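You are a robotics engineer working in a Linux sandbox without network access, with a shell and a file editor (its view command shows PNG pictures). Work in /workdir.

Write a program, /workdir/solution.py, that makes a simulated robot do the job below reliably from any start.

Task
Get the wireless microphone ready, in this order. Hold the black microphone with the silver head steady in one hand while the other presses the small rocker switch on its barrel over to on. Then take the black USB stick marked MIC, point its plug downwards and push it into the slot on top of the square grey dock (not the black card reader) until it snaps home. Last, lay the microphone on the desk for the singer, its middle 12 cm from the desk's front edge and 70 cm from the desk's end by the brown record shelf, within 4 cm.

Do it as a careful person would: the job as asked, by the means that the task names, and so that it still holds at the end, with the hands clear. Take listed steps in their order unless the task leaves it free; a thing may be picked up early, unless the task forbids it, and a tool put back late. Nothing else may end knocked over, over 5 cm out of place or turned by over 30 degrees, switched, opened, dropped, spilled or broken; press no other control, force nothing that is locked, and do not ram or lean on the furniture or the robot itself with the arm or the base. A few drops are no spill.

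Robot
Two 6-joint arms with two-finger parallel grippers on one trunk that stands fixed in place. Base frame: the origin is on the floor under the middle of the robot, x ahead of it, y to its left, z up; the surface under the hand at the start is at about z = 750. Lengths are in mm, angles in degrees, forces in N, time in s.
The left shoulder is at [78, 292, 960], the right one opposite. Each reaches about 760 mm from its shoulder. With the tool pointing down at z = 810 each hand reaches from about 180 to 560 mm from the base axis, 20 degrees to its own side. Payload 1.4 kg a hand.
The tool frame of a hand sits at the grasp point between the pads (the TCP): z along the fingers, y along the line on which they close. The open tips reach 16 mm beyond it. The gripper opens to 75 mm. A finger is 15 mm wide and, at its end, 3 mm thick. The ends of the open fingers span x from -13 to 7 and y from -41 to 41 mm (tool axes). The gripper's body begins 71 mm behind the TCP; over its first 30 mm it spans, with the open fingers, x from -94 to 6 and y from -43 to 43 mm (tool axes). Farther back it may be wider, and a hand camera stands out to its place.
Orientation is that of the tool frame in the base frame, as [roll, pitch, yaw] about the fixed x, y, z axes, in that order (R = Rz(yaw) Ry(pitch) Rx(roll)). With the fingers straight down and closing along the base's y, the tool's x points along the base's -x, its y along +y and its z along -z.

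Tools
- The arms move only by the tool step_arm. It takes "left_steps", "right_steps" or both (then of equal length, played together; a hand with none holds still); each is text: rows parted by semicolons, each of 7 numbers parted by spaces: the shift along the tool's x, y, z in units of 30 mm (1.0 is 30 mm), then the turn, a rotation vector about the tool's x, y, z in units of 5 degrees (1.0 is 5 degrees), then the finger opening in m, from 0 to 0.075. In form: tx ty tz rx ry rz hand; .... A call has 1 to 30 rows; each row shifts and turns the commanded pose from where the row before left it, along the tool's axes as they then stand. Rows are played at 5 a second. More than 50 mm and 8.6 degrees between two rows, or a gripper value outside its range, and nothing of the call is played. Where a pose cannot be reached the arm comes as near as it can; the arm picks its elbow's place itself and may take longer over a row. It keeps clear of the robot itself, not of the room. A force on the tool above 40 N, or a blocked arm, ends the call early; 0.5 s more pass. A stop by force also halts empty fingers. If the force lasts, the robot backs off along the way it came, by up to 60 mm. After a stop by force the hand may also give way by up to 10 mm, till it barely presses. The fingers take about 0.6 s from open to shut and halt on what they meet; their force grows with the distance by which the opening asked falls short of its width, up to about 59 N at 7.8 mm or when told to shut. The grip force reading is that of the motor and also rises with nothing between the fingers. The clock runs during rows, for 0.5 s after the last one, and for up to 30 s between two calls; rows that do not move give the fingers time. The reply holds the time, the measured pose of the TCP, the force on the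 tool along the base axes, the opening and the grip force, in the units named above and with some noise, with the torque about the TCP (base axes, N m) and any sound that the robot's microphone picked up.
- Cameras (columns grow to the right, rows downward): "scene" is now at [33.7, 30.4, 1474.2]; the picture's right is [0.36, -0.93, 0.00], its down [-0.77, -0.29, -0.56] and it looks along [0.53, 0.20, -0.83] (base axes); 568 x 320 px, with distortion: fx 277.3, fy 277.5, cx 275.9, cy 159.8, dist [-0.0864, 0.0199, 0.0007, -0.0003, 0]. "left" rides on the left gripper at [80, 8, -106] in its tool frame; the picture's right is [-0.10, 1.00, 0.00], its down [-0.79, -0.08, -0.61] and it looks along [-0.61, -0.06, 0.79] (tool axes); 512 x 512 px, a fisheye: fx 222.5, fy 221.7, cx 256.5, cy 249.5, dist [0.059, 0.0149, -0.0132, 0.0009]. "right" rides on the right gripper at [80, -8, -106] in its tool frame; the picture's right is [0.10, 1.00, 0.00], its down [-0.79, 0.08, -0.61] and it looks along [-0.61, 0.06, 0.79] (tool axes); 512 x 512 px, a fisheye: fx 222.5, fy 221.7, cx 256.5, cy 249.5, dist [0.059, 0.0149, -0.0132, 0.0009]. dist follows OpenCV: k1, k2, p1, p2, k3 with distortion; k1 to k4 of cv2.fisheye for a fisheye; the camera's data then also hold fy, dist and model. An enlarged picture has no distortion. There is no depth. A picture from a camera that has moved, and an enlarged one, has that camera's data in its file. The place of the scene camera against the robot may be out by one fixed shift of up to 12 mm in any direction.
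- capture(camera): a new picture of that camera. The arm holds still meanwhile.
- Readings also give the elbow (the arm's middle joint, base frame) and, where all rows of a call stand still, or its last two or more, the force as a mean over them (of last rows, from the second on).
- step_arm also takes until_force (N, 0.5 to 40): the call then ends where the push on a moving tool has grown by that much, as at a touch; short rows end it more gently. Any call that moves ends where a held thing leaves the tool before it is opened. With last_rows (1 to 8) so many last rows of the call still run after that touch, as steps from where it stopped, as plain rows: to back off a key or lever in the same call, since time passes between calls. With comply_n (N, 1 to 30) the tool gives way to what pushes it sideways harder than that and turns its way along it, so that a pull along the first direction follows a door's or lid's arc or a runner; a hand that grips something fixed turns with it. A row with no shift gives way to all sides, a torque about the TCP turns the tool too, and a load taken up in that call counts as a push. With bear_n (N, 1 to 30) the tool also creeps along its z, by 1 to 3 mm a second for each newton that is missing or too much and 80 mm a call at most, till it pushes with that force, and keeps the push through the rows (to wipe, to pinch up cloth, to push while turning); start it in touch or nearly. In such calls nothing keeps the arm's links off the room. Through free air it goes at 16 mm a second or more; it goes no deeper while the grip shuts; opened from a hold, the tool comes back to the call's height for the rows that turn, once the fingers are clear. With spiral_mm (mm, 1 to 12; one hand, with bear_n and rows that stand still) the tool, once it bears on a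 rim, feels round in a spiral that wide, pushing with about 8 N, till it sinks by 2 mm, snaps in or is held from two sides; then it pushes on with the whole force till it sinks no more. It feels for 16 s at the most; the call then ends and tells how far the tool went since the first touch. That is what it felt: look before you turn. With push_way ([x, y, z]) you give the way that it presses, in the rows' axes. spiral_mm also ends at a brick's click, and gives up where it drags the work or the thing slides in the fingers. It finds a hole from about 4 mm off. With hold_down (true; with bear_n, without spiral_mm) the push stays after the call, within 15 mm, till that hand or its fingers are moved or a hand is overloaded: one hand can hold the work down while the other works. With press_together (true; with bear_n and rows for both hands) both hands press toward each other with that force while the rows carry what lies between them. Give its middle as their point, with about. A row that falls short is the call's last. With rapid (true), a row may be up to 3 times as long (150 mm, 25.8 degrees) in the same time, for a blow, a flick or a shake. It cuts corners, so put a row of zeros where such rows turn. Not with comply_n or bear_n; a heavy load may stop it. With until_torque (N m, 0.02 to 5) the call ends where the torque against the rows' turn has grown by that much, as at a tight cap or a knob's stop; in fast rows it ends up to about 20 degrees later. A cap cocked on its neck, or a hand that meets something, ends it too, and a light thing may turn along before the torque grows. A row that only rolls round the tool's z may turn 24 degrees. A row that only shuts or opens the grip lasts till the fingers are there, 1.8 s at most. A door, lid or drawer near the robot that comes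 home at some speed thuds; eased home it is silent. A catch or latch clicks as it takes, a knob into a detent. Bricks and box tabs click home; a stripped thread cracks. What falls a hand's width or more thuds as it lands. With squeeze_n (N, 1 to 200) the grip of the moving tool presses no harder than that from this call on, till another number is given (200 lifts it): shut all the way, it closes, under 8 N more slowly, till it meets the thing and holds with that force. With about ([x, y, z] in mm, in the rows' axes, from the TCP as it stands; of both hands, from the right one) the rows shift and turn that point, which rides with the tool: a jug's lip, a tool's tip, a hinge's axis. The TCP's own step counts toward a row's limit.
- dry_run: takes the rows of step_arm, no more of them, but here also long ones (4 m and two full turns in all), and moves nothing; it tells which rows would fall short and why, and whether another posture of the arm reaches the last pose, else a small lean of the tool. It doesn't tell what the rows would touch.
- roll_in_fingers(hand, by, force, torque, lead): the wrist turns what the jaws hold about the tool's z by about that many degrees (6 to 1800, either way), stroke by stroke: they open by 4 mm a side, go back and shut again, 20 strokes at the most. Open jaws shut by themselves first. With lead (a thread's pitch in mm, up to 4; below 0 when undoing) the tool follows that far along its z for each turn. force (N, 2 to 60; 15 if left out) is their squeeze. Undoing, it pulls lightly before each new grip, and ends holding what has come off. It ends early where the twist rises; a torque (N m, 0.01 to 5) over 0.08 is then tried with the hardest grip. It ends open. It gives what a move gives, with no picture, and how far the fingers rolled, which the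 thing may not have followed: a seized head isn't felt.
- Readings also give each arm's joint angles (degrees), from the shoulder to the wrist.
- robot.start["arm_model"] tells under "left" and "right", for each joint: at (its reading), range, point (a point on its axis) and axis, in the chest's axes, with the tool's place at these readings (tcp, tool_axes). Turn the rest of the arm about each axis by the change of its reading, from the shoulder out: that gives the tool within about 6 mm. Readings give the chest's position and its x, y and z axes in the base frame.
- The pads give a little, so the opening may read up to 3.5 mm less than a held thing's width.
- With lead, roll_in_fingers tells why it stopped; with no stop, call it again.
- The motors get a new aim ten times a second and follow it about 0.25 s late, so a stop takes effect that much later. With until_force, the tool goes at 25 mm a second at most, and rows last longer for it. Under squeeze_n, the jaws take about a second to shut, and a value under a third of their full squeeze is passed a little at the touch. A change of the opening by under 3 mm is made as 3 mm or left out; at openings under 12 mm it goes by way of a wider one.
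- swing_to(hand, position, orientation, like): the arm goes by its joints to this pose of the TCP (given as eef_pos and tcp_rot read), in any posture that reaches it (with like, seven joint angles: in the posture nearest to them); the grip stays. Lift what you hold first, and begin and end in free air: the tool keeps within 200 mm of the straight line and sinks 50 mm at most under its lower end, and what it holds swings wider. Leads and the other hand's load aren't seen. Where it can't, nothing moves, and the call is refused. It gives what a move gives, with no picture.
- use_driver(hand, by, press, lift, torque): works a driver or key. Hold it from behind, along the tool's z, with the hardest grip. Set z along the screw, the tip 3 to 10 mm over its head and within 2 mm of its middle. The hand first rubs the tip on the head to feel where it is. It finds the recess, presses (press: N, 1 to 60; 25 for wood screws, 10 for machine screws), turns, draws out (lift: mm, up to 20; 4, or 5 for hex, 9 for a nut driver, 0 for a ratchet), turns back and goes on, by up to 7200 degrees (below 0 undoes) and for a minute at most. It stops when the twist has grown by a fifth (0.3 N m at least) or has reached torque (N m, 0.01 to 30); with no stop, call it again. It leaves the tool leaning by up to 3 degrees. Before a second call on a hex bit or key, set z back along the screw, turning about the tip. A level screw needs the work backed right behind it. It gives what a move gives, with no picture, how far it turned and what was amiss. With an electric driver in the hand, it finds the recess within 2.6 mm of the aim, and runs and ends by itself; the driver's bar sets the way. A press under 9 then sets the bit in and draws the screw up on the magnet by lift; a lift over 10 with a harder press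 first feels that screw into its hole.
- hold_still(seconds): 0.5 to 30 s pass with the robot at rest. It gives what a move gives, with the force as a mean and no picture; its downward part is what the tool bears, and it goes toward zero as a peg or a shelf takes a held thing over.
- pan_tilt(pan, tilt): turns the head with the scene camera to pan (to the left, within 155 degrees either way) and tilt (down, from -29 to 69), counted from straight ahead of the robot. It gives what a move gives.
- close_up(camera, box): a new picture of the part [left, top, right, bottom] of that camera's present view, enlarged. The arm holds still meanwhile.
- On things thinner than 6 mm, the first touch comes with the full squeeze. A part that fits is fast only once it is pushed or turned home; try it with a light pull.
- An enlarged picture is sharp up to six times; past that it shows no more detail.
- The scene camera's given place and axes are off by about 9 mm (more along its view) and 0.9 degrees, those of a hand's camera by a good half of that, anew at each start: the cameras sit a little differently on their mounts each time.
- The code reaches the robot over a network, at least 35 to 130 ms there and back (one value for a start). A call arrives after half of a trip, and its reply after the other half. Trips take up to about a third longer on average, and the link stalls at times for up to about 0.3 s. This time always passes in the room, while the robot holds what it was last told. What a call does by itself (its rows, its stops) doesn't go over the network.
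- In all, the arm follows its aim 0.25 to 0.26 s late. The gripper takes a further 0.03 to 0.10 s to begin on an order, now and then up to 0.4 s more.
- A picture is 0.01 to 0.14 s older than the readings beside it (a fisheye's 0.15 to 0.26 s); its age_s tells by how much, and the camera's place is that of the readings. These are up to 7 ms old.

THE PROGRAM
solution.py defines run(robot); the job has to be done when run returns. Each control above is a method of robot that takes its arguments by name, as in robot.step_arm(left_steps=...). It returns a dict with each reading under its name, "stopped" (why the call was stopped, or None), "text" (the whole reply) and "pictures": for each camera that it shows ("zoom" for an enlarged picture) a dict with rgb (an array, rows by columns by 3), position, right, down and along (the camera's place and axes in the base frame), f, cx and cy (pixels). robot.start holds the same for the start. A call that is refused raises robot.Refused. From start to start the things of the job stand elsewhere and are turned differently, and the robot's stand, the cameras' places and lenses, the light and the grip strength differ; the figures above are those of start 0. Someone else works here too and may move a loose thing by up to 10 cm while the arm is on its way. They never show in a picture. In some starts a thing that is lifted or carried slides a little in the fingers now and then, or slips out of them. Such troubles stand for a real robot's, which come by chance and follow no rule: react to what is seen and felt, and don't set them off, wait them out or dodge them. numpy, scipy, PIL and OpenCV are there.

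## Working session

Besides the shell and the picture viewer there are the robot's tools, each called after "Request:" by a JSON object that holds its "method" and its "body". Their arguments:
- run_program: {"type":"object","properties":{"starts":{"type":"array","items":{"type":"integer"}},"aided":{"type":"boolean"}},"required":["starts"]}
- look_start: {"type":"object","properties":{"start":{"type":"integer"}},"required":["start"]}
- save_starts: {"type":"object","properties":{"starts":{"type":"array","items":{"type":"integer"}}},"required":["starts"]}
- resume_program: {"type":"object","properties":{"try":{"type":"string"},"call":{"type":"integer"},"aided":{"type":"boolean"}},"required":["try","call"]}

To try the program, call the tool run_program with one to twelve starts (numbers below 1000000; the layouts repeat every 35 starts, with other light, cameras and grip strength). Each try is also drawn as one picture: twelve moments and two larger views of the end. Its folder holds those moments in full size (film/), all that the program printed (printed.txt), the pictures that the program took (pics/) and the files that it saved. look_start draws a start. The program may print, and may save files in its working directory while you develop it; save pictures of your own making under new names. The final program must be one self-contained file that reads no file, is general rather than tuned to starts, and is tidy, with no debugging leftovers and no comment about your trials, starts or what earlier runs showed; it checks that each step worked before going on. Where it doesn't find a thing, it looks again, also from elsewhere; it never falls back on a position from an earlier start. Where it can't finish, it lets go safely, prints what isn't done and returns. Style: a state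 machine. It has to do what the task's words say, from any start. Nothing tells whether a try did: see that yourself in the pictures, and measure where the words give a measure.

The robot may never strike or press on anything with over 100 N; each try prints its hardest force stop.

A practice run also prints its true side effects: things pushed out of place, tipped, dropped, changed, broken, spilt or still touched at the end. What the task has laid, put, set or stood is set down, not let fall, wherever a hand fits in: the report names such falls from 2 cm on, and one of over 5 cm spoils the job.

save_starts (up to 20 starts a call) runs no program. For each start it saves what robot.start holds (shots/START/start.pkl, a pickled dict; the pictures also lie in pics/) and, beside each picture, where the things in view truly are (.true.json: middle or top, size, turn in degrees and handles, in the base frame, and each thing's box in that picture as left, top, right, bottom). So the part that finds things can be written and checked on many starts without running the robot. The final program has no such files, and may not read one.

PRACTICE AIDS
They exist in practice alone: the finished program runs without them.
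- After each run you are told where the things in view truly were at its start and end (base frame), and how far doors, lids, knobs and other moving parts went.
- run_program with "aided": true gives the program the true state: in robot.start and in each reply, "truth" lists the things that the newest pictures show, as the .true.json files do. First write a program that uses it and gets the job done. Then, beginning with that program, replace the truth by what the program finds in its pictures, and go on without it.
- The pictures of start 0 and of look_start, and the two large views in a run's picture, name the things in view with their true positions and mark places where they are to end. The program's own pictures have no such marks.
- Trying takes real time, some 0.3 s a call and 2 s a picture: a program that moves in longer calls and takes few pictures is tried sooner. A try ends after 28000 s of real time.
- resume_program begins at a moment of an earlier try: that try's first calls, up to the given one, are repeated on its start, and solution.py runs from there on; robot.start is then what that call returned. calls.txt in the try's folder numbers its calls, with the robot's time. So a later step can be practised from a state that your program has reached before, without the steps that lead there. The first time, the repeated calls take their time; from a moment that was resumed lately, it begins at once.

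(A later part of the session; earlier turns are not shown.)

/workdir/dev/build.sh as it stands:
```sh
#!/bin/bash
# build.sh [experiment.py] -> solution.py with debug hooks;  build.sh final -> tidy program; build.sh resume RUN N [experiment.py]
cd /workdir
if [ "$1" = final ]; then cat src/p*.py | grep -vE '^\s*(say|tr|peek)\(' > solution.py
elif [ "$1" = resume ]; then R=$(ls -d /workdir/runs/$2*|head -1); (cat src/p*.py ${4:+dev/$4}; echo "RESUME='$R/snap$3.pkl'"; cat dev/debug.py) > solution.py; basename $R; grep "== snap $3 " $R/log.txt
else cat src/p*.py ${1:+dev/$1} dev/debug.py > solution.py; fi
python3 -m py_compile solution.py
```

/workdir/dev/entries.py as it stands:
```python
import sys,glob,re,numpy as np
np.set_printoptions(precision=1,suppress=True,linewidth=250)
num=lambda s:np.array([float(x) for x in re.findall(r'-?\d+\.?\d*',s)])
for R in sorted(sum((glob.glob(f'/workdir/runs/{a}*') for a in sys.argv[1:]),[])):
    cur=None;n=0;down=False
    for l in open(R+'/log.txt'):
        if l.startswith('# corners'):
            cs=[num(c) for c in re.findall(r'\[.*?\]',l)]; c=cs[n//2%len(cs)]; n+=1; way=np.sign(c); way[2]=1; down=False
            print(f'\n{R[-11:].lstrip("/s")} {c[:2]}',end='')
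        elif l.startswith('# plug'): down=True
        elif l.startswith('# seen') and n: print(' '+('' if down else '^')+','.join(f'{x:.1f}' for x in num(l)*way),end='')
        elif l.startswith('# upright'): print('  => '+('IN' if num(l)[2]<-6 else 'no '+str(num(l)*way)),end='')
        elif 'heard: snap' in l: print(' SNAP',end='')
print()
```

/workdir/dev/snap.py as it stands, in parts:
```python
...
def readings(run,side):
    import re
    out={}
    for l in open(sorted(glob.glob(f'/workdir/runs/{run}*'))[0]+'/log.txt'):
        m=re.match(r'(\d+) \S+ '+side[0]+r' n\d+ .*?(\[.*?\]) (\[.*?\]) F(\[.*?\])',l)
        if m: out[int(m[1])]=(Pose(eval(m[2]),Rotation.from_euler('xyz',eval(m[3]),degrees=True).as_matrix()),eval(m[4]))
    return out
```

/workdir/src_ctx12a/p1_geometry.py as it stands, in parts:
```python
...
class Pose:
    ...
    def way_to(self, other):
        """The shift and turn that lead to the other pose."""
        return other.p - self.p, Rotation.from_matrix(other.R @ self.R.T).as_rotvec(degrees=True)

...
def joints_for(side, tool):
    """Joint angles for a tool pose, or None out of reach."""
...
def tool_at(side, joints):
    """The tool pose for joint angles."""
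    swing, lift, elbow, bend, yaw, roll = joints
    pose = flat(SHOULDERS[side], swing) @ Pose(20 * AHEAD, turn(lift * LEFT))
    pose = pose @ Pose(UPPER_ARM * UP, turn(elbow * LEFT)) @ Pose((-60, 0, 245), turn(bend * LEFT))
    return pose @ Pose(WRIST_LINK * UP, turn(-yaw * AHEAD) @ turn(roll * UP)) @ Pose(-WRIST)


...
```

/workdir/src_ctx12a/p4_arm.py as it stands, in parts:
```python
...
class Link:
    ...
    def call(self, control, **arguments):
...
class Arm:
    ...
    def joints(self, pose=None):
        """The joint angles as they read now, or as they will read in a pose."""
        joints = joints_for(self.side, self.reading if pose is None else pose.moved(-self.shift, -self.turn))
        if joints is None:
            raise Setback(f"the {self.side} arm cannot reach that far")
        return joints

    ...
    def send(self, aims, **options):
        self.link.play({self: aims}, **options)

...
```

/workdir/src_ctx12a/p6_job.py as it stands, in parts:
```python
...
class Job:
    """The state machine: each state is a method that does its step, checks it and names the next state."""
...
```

View /workdir/dev/v.png

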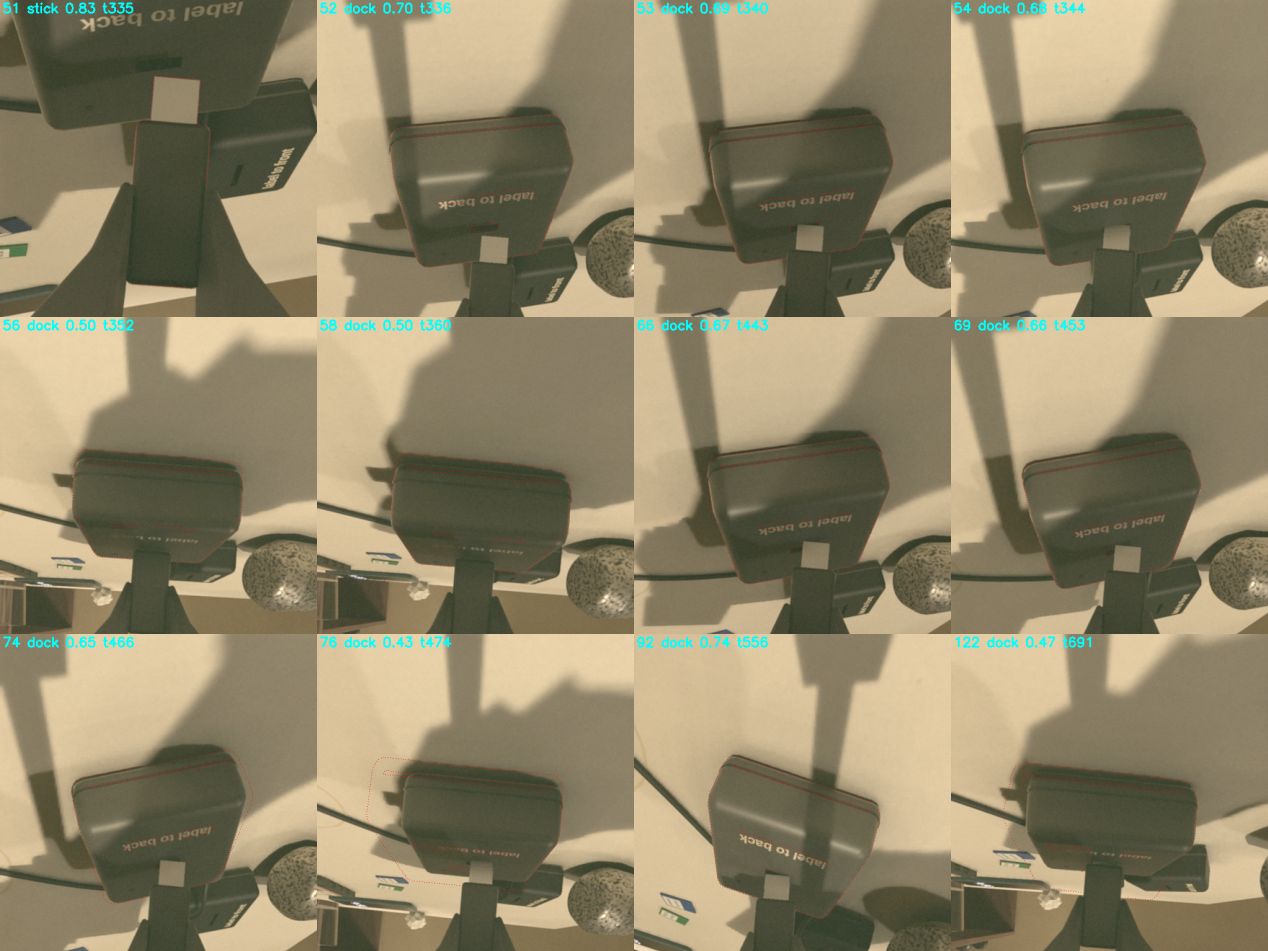

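```bash
cd /workdir && python3 dev/entries.py 072 073 078 | cut -c1-220
```

```text
72_start105 [-1.  -0.5] ^-5.2,-2.8,8.2 -4.4,-2.3,1.6 -1.2,0.4,-1.0  => IN SNAP
72_start106 [ 1. -1.] ^-5.3,-4.9,10.0 ^-3.4,-3.0,6.6 -3.1,-2.6,2.3 -2.3,-0.9,1.6 -0.4,-0.5,-1.6  => IN 0.1,0.5,-10.1 SNAP
72_start108 [1. 1.] ^-4.2,-2.9,9.2 -3.2,-2.4,0.4 -3.1,-2.4,0.8 -2.0,0.3,0.1 -0.0,3.4,0.6 0.3,3.4,0.2 0.6,3.3,0.5 0.5,3.4,0.5
72_start108 [1. 1.] ^-2.2,-1.9,9.0 ^-3.4,-2.5,6.4 -3.6,-1.5,-0.3 -1.2,1.1,-0.2 -1.2,0.8,-0.4 -1.2,1.3,-3.9  => IN -0.4,1.3,-10.6 SNAP
72_start109 [-1.  -0.5] ^-2.0,-3.5,5.0 ^-3.7,-3.9,6.4 -3.9,-3.4,1.4 -4.1,-1.2,1.2 -3.4,0.4,1.3 -1.1,0.6,-3.1  => IN -0.8,1.2,-10.3 SNAP
72_start110 [-1. -1.] ^-1.4,-6.1,6.8 ^-4.6,-4.3,4.2 -5.0,-3.4,2.1 -3.1,-2.2,1.9 0.9,0.2,-1.4  => IN SNAP
72_start111 [-1. -1.] ^-4.1,-1.1,11.3 -3.8,-0.3,0.9 -3.8,-0.4,1.0 -3.7,-0.3,1.1 -2.9,0.5,0.7 0.3,-0.1,-1.5  => IN -0.1,0.2,-9.7 SNAP
72_start112 [-1. -1.] ^-6.3,-2.1,4.7 ^-5.4,-1.8,5.0 -5.0,-1.8,0.8 -4.8,-2.1,1.1 -1.4,0.5,-0.8 -1.3,0.8,-0.9  => no [-0.8  1.   0.1]
72_start112 [-1. -1.] ^-3.7,-2.5,5.3 -3.8,-2.9,1.0 -3.4,-2.8,1.1 0.2,-0.2,-2.3  => IN 0.9,-0.3,-10.5 SNAP
72_start113 [-1. -1.] ^-1.5,-6.8,7.9 ^-4.6,-3.9,5.7 -6.1,-1.8,2.2 0.8,0.3,-0.8  => IN SNAP
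73_start114 [-1.  1.] ^-3.7,-2.5,7.7 -2.7,-2.6,2.1 -2.4,-2.5,2.3 -2.3,-2.5,2.2 -2.1,-2.2,2.0 -0.1,-0.4,-1.2  => IN SNAP
73_start115 [-1.  1.] ^2.9,-5.0,5.6 ^-0.7,-3.9,4.4 -3.0,-2.8,1.4 -3.4,-2.9,1.6 0.7,-0.3,0.8 0.5,-0.1,0.9 0.6,0.3,0.7 -0.3,0.5,-1.6  => IN 0.4,0.4,-10.0 SNAP
73_start116 [-1. -1.] ^-3.4,-2.1,7.9 -3.8,-2.5,1.2 -3.8,-2.1,1.1 -3.8,-1.8,1.4 -3.1,-1.4,1.2 0.3,-0.0,-1.7  => IN -0.0,0.1,-9.7 SNAP
73_start117 [-1.  1.] ^-1.4,-3.5,7.3 ^-3.1,-1.1,5.2 -4.3,-1.3,1.6 -2.2,0.2,1.1 -0.4,0.6,-1.7  => IN SNAP
73_start119 [ 1. -1.] ^-5.1,-2.1,8.0 -4.1,-1.9,0.8 -3.6,-1.5,0.5 -3.4,0.2,0.3 -3.3,0.1,0.2 -0.8,0.3,-1.2  => no [-2.2  0.9 -0.2]
73_start119 [ 1. -1.] ^-3.3,-4.0,12.7 -5.2,-2.7,1.2 -4.8,-1.4,0.7 -4.3,-1.2,0.5 -2.1,0.6,0.5 0.5,0.2,-2.6  => IN 0.7,0.1,-10.1 SNAP
73_start120 [ 1. -1.] ^-4.8,-0.5,10.3 ^-3.4,-0.2,6.6 -3.3,-0.4,0.7 0.1,-0.2,-0.5 -0.0,-0.7,-1.4  => IN SNAP
73_start121 [-1.  1.] ^-3.5,-3.1,9.3 -3.1,-4.9,3.2 -2.8,-4.8,2.9 -0.1,-0.1,-0.8  => IN -1.8,6.8,-11.0 SNAP
78_start122 [1. 1.] ^-2.8,-5.4,9.6 ^-1.6,-4.4,10.2 -2.7,-4.3,3.6 -1.5,-4.0,3.2 -1.7,-2.6,3.2 -1.7,-1.2,3.0 -1.8,-0.8,2.9 -2.1,0.3,2.8 -0.0,-0.6,1.3  => no [-2.9  5.5 -0.3]
78_start122 [1. 1.] ^-12.6,-16.9,9.5 ^2.3,-17.2,7.4 8.1,-7.1,3.3
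78_start122 [1. 1.] ^-18.1,-18.7,7.0 ^1.9,-20.6,4.1 10.5,-9.2,2.0
78_start122 [1. 1.] ^6.0,6.4,6.1 ^-5.8,11.2,6.5 -15.9,0.9,2.5 -14.9,-1.1,2.8 -12.7,-3.4,2.6 -8.6,-4.9,2.3 -1.5,-7.9,1.0 1.2,-8.0,2.5
78_start122 [-1. -1.] ^-3.4,-0.9,9.2 ^-2.9,-1.1,8.9 -3.7,-2.2,2.0 0.5,-0.8,-0.2  => IN SNAP
78_start123 [1. 1.] ^-7.5,-5.0,5.3 ^-4.9,-4.7,4.4 -4.3,-4.6,2.2 -3.6,-3.8,2.2 -1.5,0.5,1.3 -1.1,0.8,-0.3  => no [-0.4 -2.7  6.1]
78_start123 [-1.  1.] ^-4.8,-1.3,6.7 -4.7,0.0,0.5 -4.2,0.5,0.7 -2.5,0.2,0.2 -1.7,0.4,0.2 -1.3,-0.1,-0.1 -0.1,0.5,-1.0 -2.0,4.1,-4.7
78_start123 [1. 1.] ^-6.6,-1.6,9.6 ^-5.9,-1.2,7.9 -4.9,-2.6,1.7 -4.0,0.3,-0.2 -2.1,0.3,-0.4  => no [-2.2  3.1 -0.8]
78_start123 [-1.  1.] ^-1.3,-5.2,10.7 ^-1.6,-1.9,10.0 -1.6,-2.7,2.3 -0.9,0.0,-0.5  => IN -0.1,0.1,-9.8 SNAP
78_start124 [-1.  1.] ^-4.0,-5.2,7.7 ^-4.3,-3.4,6.8 -4.1,-2.3,1.9 -2.6,0.3,0.5 -0.3,0.1,-1.9  => IN SNAP
78_start125 [ 1. -1.] ^-3.6,-5.5,9.9 ^-3.8,-4.0,7.2 -6.0,-2.6,-0.5 1.0,-0.7,-1.5  => no [-1.9  2.  -0.9]
78_start125 [ 1. -1.] ^-4.3,-4.2,9.6 -5.0,-2.9,-0.2 0.7,-0.0,-1.7  => IN SNAP
78_start126 [-1.  1.] ^-4.4,-5.0,7.7 ^-4.4,-4.4,4.9 -4.1,-3.7,2.1 -4.1,-3.2,2.5 -3.1,-3.7,1.4 -2.5,-3.1,1.0 -0.9,-1.3,0.3  => no [-1.8 -0.7  0.4]
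78_start126 [-1.  1.] ^-2.5,-4.8,10.8 ^-4.3,-4.2,6.6 -2.6,-2.7,1.5 -1.9,-1.3,0.8 -0.9,-0.8,-0.9  => no [-1.  -0.   0.7]
78_start126 [-1. -1.] ^-4.2,-3.2,5.0 -3.1,-2.9,1.6 -3.1,-1.3,1.4 -2.0,-0.7,1.0 -1.6,-0.7,0.7 -1.5,-0.4,0.8 -1.0,0.0,0.6 0.2,0.1,-2.1  => IN 0.4,0.0,-9.8 SNAP
78_start127 [ 1. -1.] ^-4.6,-7.2,5.9 ^-4.6,-3.8,7.2 -4.4,-3.9,2.5 -3.6,-1.5,1.5 -0.3,0.2,0.7 -0.7,-0.5,-1.0  => IN SNAP
78_start128 [-1. -1.] ^-3.0,-3.7,6.6 -2.6,-4.7,1.9 -0.0,-3.6,2.0 -0.0,-1.8,1.7 -0.4,-0.1,-1.0  => IN SNAP
78_start129 [1. 1.] ^-3.2,-3.0,8.3 -2.3,-2.3,1.7 -0.7,-0.4,-0.6  => IN -0.2,1.9,-8.1
78_start129 [1. 1.] ^-5.1,-9.7,3.2 ^-4.9,-9.6,5.6 -5.1,-6.6,2.4 -5.1,-6.2,2.4 -4.5,-5.7,2.4 -3.8,-5.5,2.7 -4.5,-4.1,1.0 -3.0,-1.3,-0.3 -2.2,-0.8,-0.4  => no [-1.4 -0.3 -1.2]
78_start129 [-1.  1.] ^0.0,-10.4,3.4 ^1.5,-7.9,4.0 -0.6,-6.8,2.6 -0.8,-6.4,2.7 -0.4,-5.7,2.4 -0.4,-4.7,2.4 0.0,-2.6,2.1 0.5,-2.2,1.6 0.3,-1.5,1.8
78_start129 [-1.  1.] ^2.1,-6.0,2.6 ^-1.2,-8.7,3.1 -4.0,-6.5,2.3 -4.2,-6.2,2.0 -3.6,-5.1,2.5 -3.7,-3.9,2.1 -2.6,-1.1,1.4 -1.9,0.1,-0.3  => no [-2.1  3.5 -1.4]
78_start129 [-1.  1.] ^-0.9,-13.3,4.1 ^-1.8,-7.6,5.9 -2.4,-6.6,2.7 -2.7,-6.7,2.7 -2.6,-6.2,2.8 -2.5,-4.9,1.9 -1.5,-3.4,2.3 -0.9,-1.1,1.8 -0.5,-1.2,-2.4  => IN SNAP
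78_start130 [-1.  1.] ^-8.1,-5.4,5.3 ^-5.7,-7.1,9.3 -2.6,-1.7,1.5 -2.4,-1.2,0.9 -0.2,0.6,0.8 -0.7,1.2,-2.0  => IN 0.1,1.6,-10.7 SNAP
```

```bash
cd /workdir && cat > dev/e79.py <<'EOF'

def _sync(arm, tag):
    def rep(t):
        arm.link.call("hold_still", seconds=0.6)
        s, b = arm.aim.way_to(arm.reading)
        print(tag, t, "reading-aim", s.round(1), b.round(2), "joints", (joints_for(arm.side, arm.reading) - joints_for(arm.side, arm.aim)).round(2))
    arm.lead[:] = 0
    base = arm.joints()
    def wiggle():
        for sign in (1, -1):
            arm.send([tool_at(arm.side, base + sign * 3 * np.ones(6) * [1, -1, 1, 1, 1, 1])] * 3)
            arm.send([tool_at(arm.side, base)] * 3)
            rep(f"from {sign}")
    wiggle()
    r = arm.link.call("swing_to", hand=arm.side, position=[float(v) for v in arm.aim.p],
                      orientation=[float(v) for v in Rotation.from_matrix(arm.aim.R).as_euler("xyz", degrees=True)],
                      like=list(arm.link.readings[arm.side + "_joint angles"]))
    print(r["text"][:60].replace("\n", " "), r["stopped"])
    rep("swung")
    wiggle()

def _survey(self):
    _sync(self.right, "right")
    _sync(self.left, "left")
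    return None
Job.survey = _survey
EOF
dev/build.sh resume 078_start129 19 e79.py
```

```text
078_start129
== snap 19 survey call 234 t 393.4
```

Request:
{"method": "resume_program", "body": {"try": "078_start129", "call": 234}}

```text
start 129: the program ran to its end; ended at 462 s after 47 calls; force stops 0; side effects: none; picture: runs/079_start129/film.png
truly, at the start (base frame, mm): wireless microphone middle [522.0, 101.0, 772.0], turned -135.0 degrees; microphone switch middle [516.0, 124.0, 787.0], turned to -10.0 degrees (shut -10.0, open 10.0); usb dock middle [578.0, -81.0, 764.0], turned -47.0 degrees; pitch wheel middle [382.0, -403.0, 790.0], turned to -0.0 degrees (shut -40.0, open 40.0); modulation wheel middle [361.0, -425.0, 790.0], turned to -0.0 degrees (shut 0.0, open 80.0); octave down button middle [425.0, -445.0, 807.0], slid to -0.0 (shut 0.0, open 2.0); volume slider middle [338.0, -447.0, 813.0], slid to 22.0 (shut 0.0, open 44.0); octave up button middle [405.0, -466.0, 807.0], slid to -0.0 (shut 0.0, open 2.0); midi keyboard power switch middle [382.0, -489.0, 808.0], turned to 10.0 degrees (shut -10.0, open 10.0); usb stick middle [545.0, -240.0, 754.0], turned -65.0 degrees; first octave c key middle [322.0, -477.0, 799.0], turned to -0.0 degrees (shut 0.0, open 3.0); usb stick middle [561.0, -351.0, 754.0], turned -73.0 degrees; usb stick middle [582.0, -306.0, 754.0], turned -35.0 degrees; first octave c sharp key middle [338.0, -508.0, 804.0], turned to -0.0 degrees (shut 0.0, open 3.0); usb stick middle [585.0, -259.0, 754.0], turned -57.0 degrees; first octave d key middle [305.0, -497.0, 799.0], turned to -0.0 degrees (shut 0.0, open 3.0)
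truly, at the end (base frame, mm): wireless microphone middle [525.0, 99.0, 772.0], turned -136.0 degrees; usb dock middle [560.0, -100.0, 764.0], turned -47.0 degrees; first octave f key middle [272.0, -528.0, 799.0], turned to -0.0 degrees (shut 0.0, open 3.0); first octave g key middle [255.0, -547.0, 799.0], turned to -0.0 degrees (shut 0.0, open 3.0); first octave e key middle [286.0, -515.0, 799.0], turned to -0.0 degrees (shut 0.0, open 3.0); first octave a key middle [237.0, -566.0, 799.0], turned to -0.0 degrees (shut 0.0, open 3.0); first octave f sharp key middle [289.0, -559.0, 804.0], turned to -0.0 degrees (shut 0.0, open 3.0); first octave d key middle [305.0, -497.0, 799.0], turned to -0.0 degrees (shut 0.0, open 3.0); first octave g sharp key middle [270.0, -579.0, 804.0], turned to -0.0 degrees (shut 0.0, open 3.0); first octave d sharp key middle [318.0, -529.0, 804.0], turned to -0.0 degrees (shut 0.0, open 3.0); first octave b key middle [219.0, -584.0, 799.0], turned to -0.0 degrees (shut 0.0, open 3.0); volume slider middle [338.0, -447.0, 813.0], slid to 22.0 (shut 0.0, open 44.0); first octave c key middle [322.0, -477.0, 799.0], turned to -0.0 degrees (shut 0.0, open 3.0); first octave a sharp key middle [251.0, -599.0, 804.0], turned to -0.0 degrees (shut 0.0, open 3.0); first octave c sharp key middle [338.0, -508.0, 804.0], turned to -0.0 degrees (shut 0.0, open 3.0); second octave c key middle [206.0, -598.0, 799.0], turned to -0.0 degrees (shut 0.0, open 3.0)
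truly, parts that move: microphone switch turns from -10 (shut) to 10 (open) degrees: -10 at the start, -10 to 10 on the way, 10 at the end; pitch wheel turns from -40 (shut) to 40 (open) degrees: -0 at the start, -0 to -0 on the way, -0 at the end; modulation wheel turns from 0 (shut) to 80 (open) degrees: -0 at the start, -0 to -0 on the way, -0 at the end; octave down button slides from 0 (shut) to 2 (open) mm: -0 at the start, -0 to -0 on the way, -0 at the end; volume slider slides from 0 (shut) to 44 (open) mm: 22 at the start, 22 to 22 on the way, 22 at the end; octave up button slides from 0 (shut) to 2 (open) mm: -0 at the start, -0 to -0 on the way, -0 at the end; midi keyboard power switch turns from -10 (shut) to 10 (open) degrees: 10 at the start, 10 to 10 on the way, 10 at the end; first octave c key turns from 0 (shut) to 3 (open) degrees: -0 at the start, -0 to -0 on the way, -0 at the end
right from 1 reading-aim [-14.1   1.1  14.9] [-1.7  5.2 -1. ] joints [ 1.5 -0.8 -3.3  8.7 -3.3  1.9]
right from -1 reading-aim [-8.3 -3.7 14.8] [-2.4  4.6 -0.8] joints [ 1.1  0.  -4.1  7.9 -3.7  1.2]
t: 401.5 left_eef_pos: [248.0, 467.4, 1028.6] left_tcp_rot:  None
right swung reading-aim [ 1.4 -0.5  1.8] [-0.3 -0.1 -0.3] joints [ 0.2 -0.1 -0.4  0.3 -0.4  0.4]
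right from 1 reading-aim [-2.5  2.3 -1. ] [0.2 0.5 0.1] joints [ 0.3 -0.   0.3  0.2  0.1  0.3]
right from -1 reading-aim [ 2.  -1.  -2.2] [-0.4  0.1  0. ] joints [ 0.2  0.8 -0.1 -0.7 -0.4  0.1]
left from 1 reading-aim [-0.9 -3.3 -3.4] [-0.2  0.3  0.2] joints [-0.4 -0.4  1.2 -0.5  0.  -0.6]
left from -1 reading-aim [ 4.1 -0.6 -5.2] [-0.4 -0.2  0.3] joints [-0.3  0.6  0.6 -1.1 -0.4 -0.6]
t: 417.8 left_eef_pos: [248.7, 465.9, 1024.6] left_tcp_rot:  None
left swung reading-aim [ 0.8 -1.5 -4. ] [-0.7  0.3  0.3] joints [-0.1  0.4  0.5 -0.3 -0.4 -0.4]
survey: a move fell short: out of reach
survey: a move fell short: out of reach
survey: a move fell short: out of reach
survey: a move fell short: out of reach
survey: a move fell short: out of reach
survey: a move fell short: out of reach
survey: a move fell short: out of reach
survey: a move fell short: out of reach
survey: a move fell short: out of reach
survey: a move fell short: out of reach
survey: a move fell short: out of reach
survey: a move fell short: out of reach
done: switch the microphone on
NOT done: plug the MIC stick into the dock
NOT done: lay the microphone at the singer's place
```

```bash
cd /workdir && sed -n '/^def refine/,/^def search/p' src/p2_vision.py && cat dev/ed.py && python3 - <<'EOF'
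import glob,re,numpy as np
num=lambda s:[float(x) for x in re.findall(r'-?\d+\.?\d*',s)]
for R in sorted(glob.glob('runs/07[238]_*')+glob.glob('runs/06[67]_*')):
    L=open(R+'/log.txt').read().split('== snap ')
    for i,b in enumerate(L):
        if ' straighten ' in b.split('\n')[0] and i+1<len(L) and 'push_home' in L[i+1].split('\n')[0]:
            fits=[l for l in b.split('\n') if l.strip().startswith('fit')]
            plugs=[l for l in b.split('\n') if l.startswith('# plug')]
            up=[l for l in b.split('\n') if l.startswith('# upright')][0]
            pulses=len([l for l in L[i+1].split('\n') if l.startswith('# plug')])-1
            f=num(fits[0]); 
            print(R[5:8],R.split('start')[1],'fit',f[1],f[2:5],f[5:8],'dead',num(plugs[-1])[:3],'seen',num(up),'pulses',pulses,'snap' if 'snap' in L[i+1] else 'NO')
EOF
```

```text
def refine(view, shape, pose, guess, spread, covers=(), reaches=(2, 1.4, 1, 0.7, 0.5)):
    """Fits the shape's edges to the picture. spread: how far the guess may be off along and about its axes."""
    prior = np.kron(np.eye(2), guess.R.T) / np.array(spread, float)[:, None]
    for reach in np.maximum(2, np.array(reaches) * view.pixels_per_mm(pose.p)):
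        X, normal, tone = shape.edges(view, pose, 4.0, covers)
        uv = view.project(pose @ X)
        X, uv, normal, tone = (column[view.shows(uv)] for column in (X, uv, normal, tone))
        if len(X) < 12:
            return pose, 0.0
        gap, strength = nearest_edges(view, uv, normal, tone, reach)
        slope = np.column_stack([
            np.sum((view.project(pose.moved(d[:3], d[3:]) @ X) - uv) * normal, axis=1) / 0.01
            for d in 0.01 * np.eye(6)])
        trust = np.clip(strength / 0.4, 0, 1)
        off, step = np.concatenate(guess.way_to(pose)), np.zeros(6)
        for width in (reach, reach / 2, reach / 3, reach / 4):
            weight = trust / (1 + ((gap - slope @ step) / width) ** 2) ** 2 / max(4.0, reach ** 2)
            system = slope.T @ (slope * weight[:, None]) + prior.T @ prior
            step = np.linalg.solve(system, slope.T @ (gap * weight) - prior.T @ prior @ off)
        pose = pose.moved(step[:3], step[3:])
    change = rises(view, view.project(pose @ X), normal, tone, np.array([-reach, reach]), 1)
    return pose, float(np.mean(np.tanh(change / 0.6)))


def search(view, shape, guesses, radius, covers=(), keep=3, grain=1.2):
import glob
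def sub(part,old,new):
    path=glob.glob(f'/workdir/src/p{part}*.py')[0] if isinstance(part,int) else part
    s=open(path).read(); assert s.count(old)==1,(path,old,s.count(old)); open(path,'w').write(s.replace(old,new))
def between(part,first,last,new):
    path=glob.glob(f'/workdir/src/p{part}*.py')[0] if isinstance(part,int) else part
    s=open(path).read(); a=s.index(first); b=s.index(last,a+1) if last else len(s); open(path,'w').write(s[:a]+new+s[b:])
066 21 fit 0.83 [-1.6, 2.1, -2.0] [0.5, -1.3, 1.3] dead [-0.7, -2.5, -12.9] seen [-0.9, -0.0, -10.6] pulses 4 snap
066 22 fit 0.51 [-1.5, 0.7, -0.8] [-0.3, 0.6, -0.2] dead [3.2, -0.3, -10.9] seen [1.4, -0.2, -10.2] pulses 1 snap
066 25 fit 0.75 [-3.6, -6.1, -1.1] [-1.7, 0.6, 0.4] dead [-1.2, -3.7, -13.0] seen [-1.7, 3.6, -11.4] pulses 3 snap
066 28 fit 0.65 [0.6, 0.3, -3.0] [0.2, -0.3, 0.4] dead [-0.2, 0.9, -12.6] seen [-0.4, 0.0, -9.5] pulses 4 snap
066 29 fit 0.42 [-1.0, -0.9, -4.9] [0.6, 1.2, -1.2] dead [-1.0, -1.5, -11.1] seen [-0.2, -0.3, -10.4] pulses 2 snap
066 30 fit 0.74 [-1.5, -0.2, -1.7] [0.2, 0.1, -1.3] dead [-0.9, -0.8, -11.0] seen [-0.0, 0.6, -9.4] pulses 3 snap
066 31 fit 0.72 [-1.1, -1.0, 1.6] [-0.2, 0.7, -0.5] dead [-0.0, -0.2, -9.0] seen [0.1, 1.4, -10.5] pulses 2 snap
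067 32 fit 0.9 [1.0, -1.0, 0.6] [1.1, -0.4, -0.6] dead [0.8, -0.9, -9.4] seen [0.1, -0.0, -10.2] pulses 3 snap
067 33 fit 0.85 [1.4, -2.7, 3.0] [1.2, -1.2, -0.7] dead [1.0, -2.4, -6.6] seen [0.1, 0.3, -9.6] pulses 3 snap
067 34 fit 0.7 [-1.7, -2.6, -1.5] [0.3, -0.4, -1.4] dead [-3.0, 0.7, -11.0] seen [-0.1, -0.0, -9.5] pulses 3 snap
067 56 fit 0.86 [-1.5, 1.5, 1.2] [0.0, 0.4, 1.7] dead [0.1, -2.1, -8.7] seen [-0.6, -0.0, -10.0] pulses 3 snap
067 57 fit 0.89 [0.7, -3.1, -1.1] [-0.0, -0.2, -0.5] dead [-4.1, 2.5, -12.4] seen [-2.5, -0.2, -11.1] pulses 5 snap
072 105 fit 0.85 [1.0, -2.5, -1.0] [0.8, -0.8, -1.3] dead [-2.3, -1.7, -10.8] seen [-0.3, -0.4, -10.3] pulses 2 snap
072 106 fit 0.64 [-1.5, -0.8, 0.6] [-0.3, 1.0, -1.9] dead [0.4, 1.2, -9.1] seen [-0.0, -0.6, -9.6] pulses 4 snap
072 108 fit 0.73 [1.3, 0.9, -1.5] [-1.0, 0.1, 1.1] dead [-0.2, 3.0, -12.0] seen [-0.5, 1.5, -10.5] pulses 3 snap
072 109 fit 0.84 [-1.5, 0.1, -2.8] [-0.6, -1.0, -1.0] dead [1.1, -0.1, -13.4] seen [0.7, -1.2, -10.3] pulses 3 snap
072 110 fit 0.84 [-2.2, -3.1, -0.6] [-1.0, -0.3, -0.6] dead [0.8, 2.5, -10.3] seen [-1.2, -0.7, -9.8] pulses 2 snap
072 111 fit 0.86 [-1.4, 1.8, 2.1] [0.6, -1.7, 0.2] dead [-0.9, -2.2, -8.1] seen [-0.3, -0.0, -10.2] pulses 4 snap
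072 112 fit 0.86 [-1.5, 0.8, -4.1] [0.0, -0.6, 0.3] dead [-0.1, -1.1, -14.4] seen [-1.1, 0.2, -10.2] pulses 3 snap
072 113 fit 0.85 [-2.5, 0.5, 0.9] [-1.1, -1.6, 0.6] dead [1.1, -0.4, -8.8] seen [-1.1, -0.2, -10.0] pulses 2 snap
073 114 fit 0.82 [-0.5, -4.1, -0.3] [-0.2, -0.9, 0.3] dead [-1.2, 3.3, -10.1] seen [-0.6, -0.8, -9.8] pulses 2 snap
073 115 fit 0.78 [-3.5, 2.3, -5.3] [0.3, 0.4, -0.3] dead [-3.8, -0.7, -15.5] seen [0.1, 0.2, -10.0] pulses 3 snap
073 116 fit 0.78 [-0.3, -0.4, -0.8] [0.2, 0.5, -0.4] dead [0.6, -0.7, -10.5] seen [0.1, -0.6, -9.8] pulses 3 snap
073 117 fit 0.76 [-1.4, -0.2, 1.3] [-0.5, 1.9, 0.0] dead [-1.7, 1.4, -10.3] seen [-0.5, 2.8, -11.5] pulses 2 snap
073 119 fit 0.88 [-2.6, -2.0, 0.1] [1.5, -0.8, -0.1] dead [-1.4, -2.5, -10.5] seen [0.9, -0.5, -10.5] pulses 3 snap
073 120 fit 0.84 [0.3, -1.7, 2.8] [0.8, -0.7, 0.0] dead [-1.8, -0.8, -6.9] seen [-0.2, -0.6, -9.7] pulses 1 snap
073 121 fit 0.8 [-5.6, 3.1, -0.2] [-0.4, 0.7, 0.2] dead [-2.5, -2.0, -10.7] seen [1.0, 4.1, -10.1] pulses 5 snap
078 122 fit 0.6 [-0.2, -2.9, -2.3] [-0.3, 0.0, -0.1] dead [-3.2, 0.8, -11.9] seen [-0.3, 0.9, -9.6] pulses 2 snap
078 123 fit 0.74 [-1.5, 1.0, -0.5] [-0.0, -0.0, -0.5] dead [-1.5, -0.8, -10.4] seen [0.1, 0.1, -9.9] pulses 4 snap
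078 124 fit 0.78 [-3.4, 0.2, 0.2] [-2.2, -1.2, 1.4] dead [2.0, -0.0, -9.7] seen [-1.1, -0.2, -10.0] pulses 2 snap
078 125 fit 0.86 [-1.0, -4.9, 2.0] [1.2, -0.0, -1.4] dead [0.1, -3.6, -9.5] seen [3.4, -0.0, -11.4] pulses 2 snap
078 126 fit 0.88 [1.2, -0.5, -1.4] [-0.4, -0.6, -0.2] dead [-1.3, 1.1, -11.2] seen [-0.4, -0.1, -9.7] pulses 4 snap
078 127 fit 0.86 [-2.5, -1.2, -0.9] [-0.1, 0.1, -0.2] dead [1.9, 2.3, -10.0] seen [-0.2, 0.2, -9.3] pulses 2 snap
078 128 fit 0.79 [-0.5, -1.6, -1.0] [0.0, -0.1, -0.3] dead [0.1, 1.8, -10.9] seen [-0.1, -0.0, -10.0] pulses 2 snap
078 129 fit 0.49 [-0.2, -3.7, -2.2] [1.6, -2.8, 1.2] dead [2.0, -1.5, -9.9] seen [-0.5, 0.7, -7.6] pulses 5 NO
078 129 fit 0.48 [-0.4, -3.7, -1.5] [-0.1, -0.6, -0.3] dead [2.0, -2.6, -11.4] seen [-0.6, 0.0, -9.9] pulses 2 snap
078 130 fit 0.68 [-4.1, -2.6, -3.0] [-0.6, 0.3, -2.0] dead [-2.0, -2.8, -13.8] seen [-0.0, 1.7, -10.9] pulses 4 snap
```

```bash
cd /workdir && python3 - <<'EOF'
import glob,re,numpy as np
num=lambda s:np.array([float(x) for x in re.findall(r'-?\d+\.?\d*',s)])
rows=[]
for R in sorted(glob.glob('runs/07[238]_*')+glob.glob('runs/06[67]_*')):
    L=open(R+'/log.txt').read().split('== snap ')
    for i,b in enumerate(L[:-2]):
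        if ' enter_slot ' in b.split('\n')[0]:
            tot=np.zeros(6);down=False;last=None;out=[]
            for l in b.split('\n'):
                if l.startswith('# plug'): down=True
                if l.strip().startswith('fit') and 'dock' in l:
                    f=num(l); last=f if last is None or f[1]>max(last[1]+.15,.6) else last
                if l.startswith('# seen'):
                    if down: tot+=last[2:8]; out.append(f'{np.hypot(*tot[:2]):.0f}/{abs(tot[5]):.0f}')
                    last=None
            res='IN' if 'push_home' in L[i+2].split('\n')[0] else 'no' if 'straighten' in L[i+1].split('\n')[0] else 'out'
            rows.append(f"{R.split('start')[1]}:{res} "+' '.join(out[1:]))
print(' | '.join(rows))
EOF
```

```text
21:no 0/0 1/0 2/0 | 21:IN 1/0 2/0 3/1 | 22:IN 1/0 2/0 2/0 5/1 7/0 11/0 | 25:IN 2/0 2/0 3/0 5/0 | 28:IN 0/0 1/0 | 29:IN 2/0 5/0 | 30:IN 3/1 4/1 6/0 | 31:out 2/0 1/0 1/0 1/0 1/0 2/0 | 31:out 3/0 4/0 4/0 5/0 5/0 5/0 | 31:out 2/0 2/0 3/0 3/0 3/0 3/0 | 31:IN 3/0 4/0 4/0 5/0 5/1 8/1 | 32:IN 2/1 4/3 5/4 | 33:IN 2/1 4/3 9/6 15/8 20/8 | 34:IN 1/0 1/0 3/1 | 56:IN 1/0 0/0 1/0 2/0 | 57:IN 3/1 5/1 8/0 | 105:IN 2/0 | 106:IN 1/0 3/1 | 108:out 1/0 1/0 1/0 2/0 1/0 2/0 | 108:IN 2/0 3/0 4/0 | 109:IN 4/0 5/1 8/2 | 110:IN 1/0 1/0 | 111:IN 1/0 1/0 2/0 5/0 | 112:no 1/0 1/0 2/0 | 112:IN 2/0 2/0 | 113:IN 3/0 | 114:IN 3/0 4/0 5/0 8/0 | 115:IN 3/0 4/0 5/0 5/0 7/1 | 116:IN 1/0 2/0 3/0 7/1 | 117:IN 1/0 1/0 | 119:no 1/0 1/0 2/0 3/0 | 119:IN 1/0 2/0 3/0 6/0 | 120:IN 4/0 8/1 | 121:IN 3/0 2/0 | 122:no 1/0 6/7 14/16 24/25 36/35 46/44 | 122:out  | 122:out  | 122:out 15/1 23/3 31/6 41/8 52/16 | 122:IN 2/0 | 123:no 2/0 2/0 3/0 | 123:out 1/0 2/0 3/0 4/0 8/1 11/1 | 123:no 1/0 4/1 | 123:IN 3/0 | 124:IN 4/0 5/0 | 125:no 2/2 | 125:IN 2/0 | 126:no 0/0 1/0 2/0 2/0 |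 126:no 1/0 1/0 | 126:IN 2/0 2/0 2/0 3/0 3/0 5/0 | 127:IN 1/0 2/0 5/0 | 128:IN 1/0 3/1 6/1 | 129:IN 0/0 | 129:no 6/1 10/2 14/3 22/4 27/5 28/5 | 129:out 6/1 9/1 14/2 19/1 24/1 28/0 | 129:no 6/0 9/1 13/0 16/0 18/0 | 129:IN 3/0 8/0 14/0 21/1 26/3 31/4 | 130:IN 1/0 1/0 4/0
```

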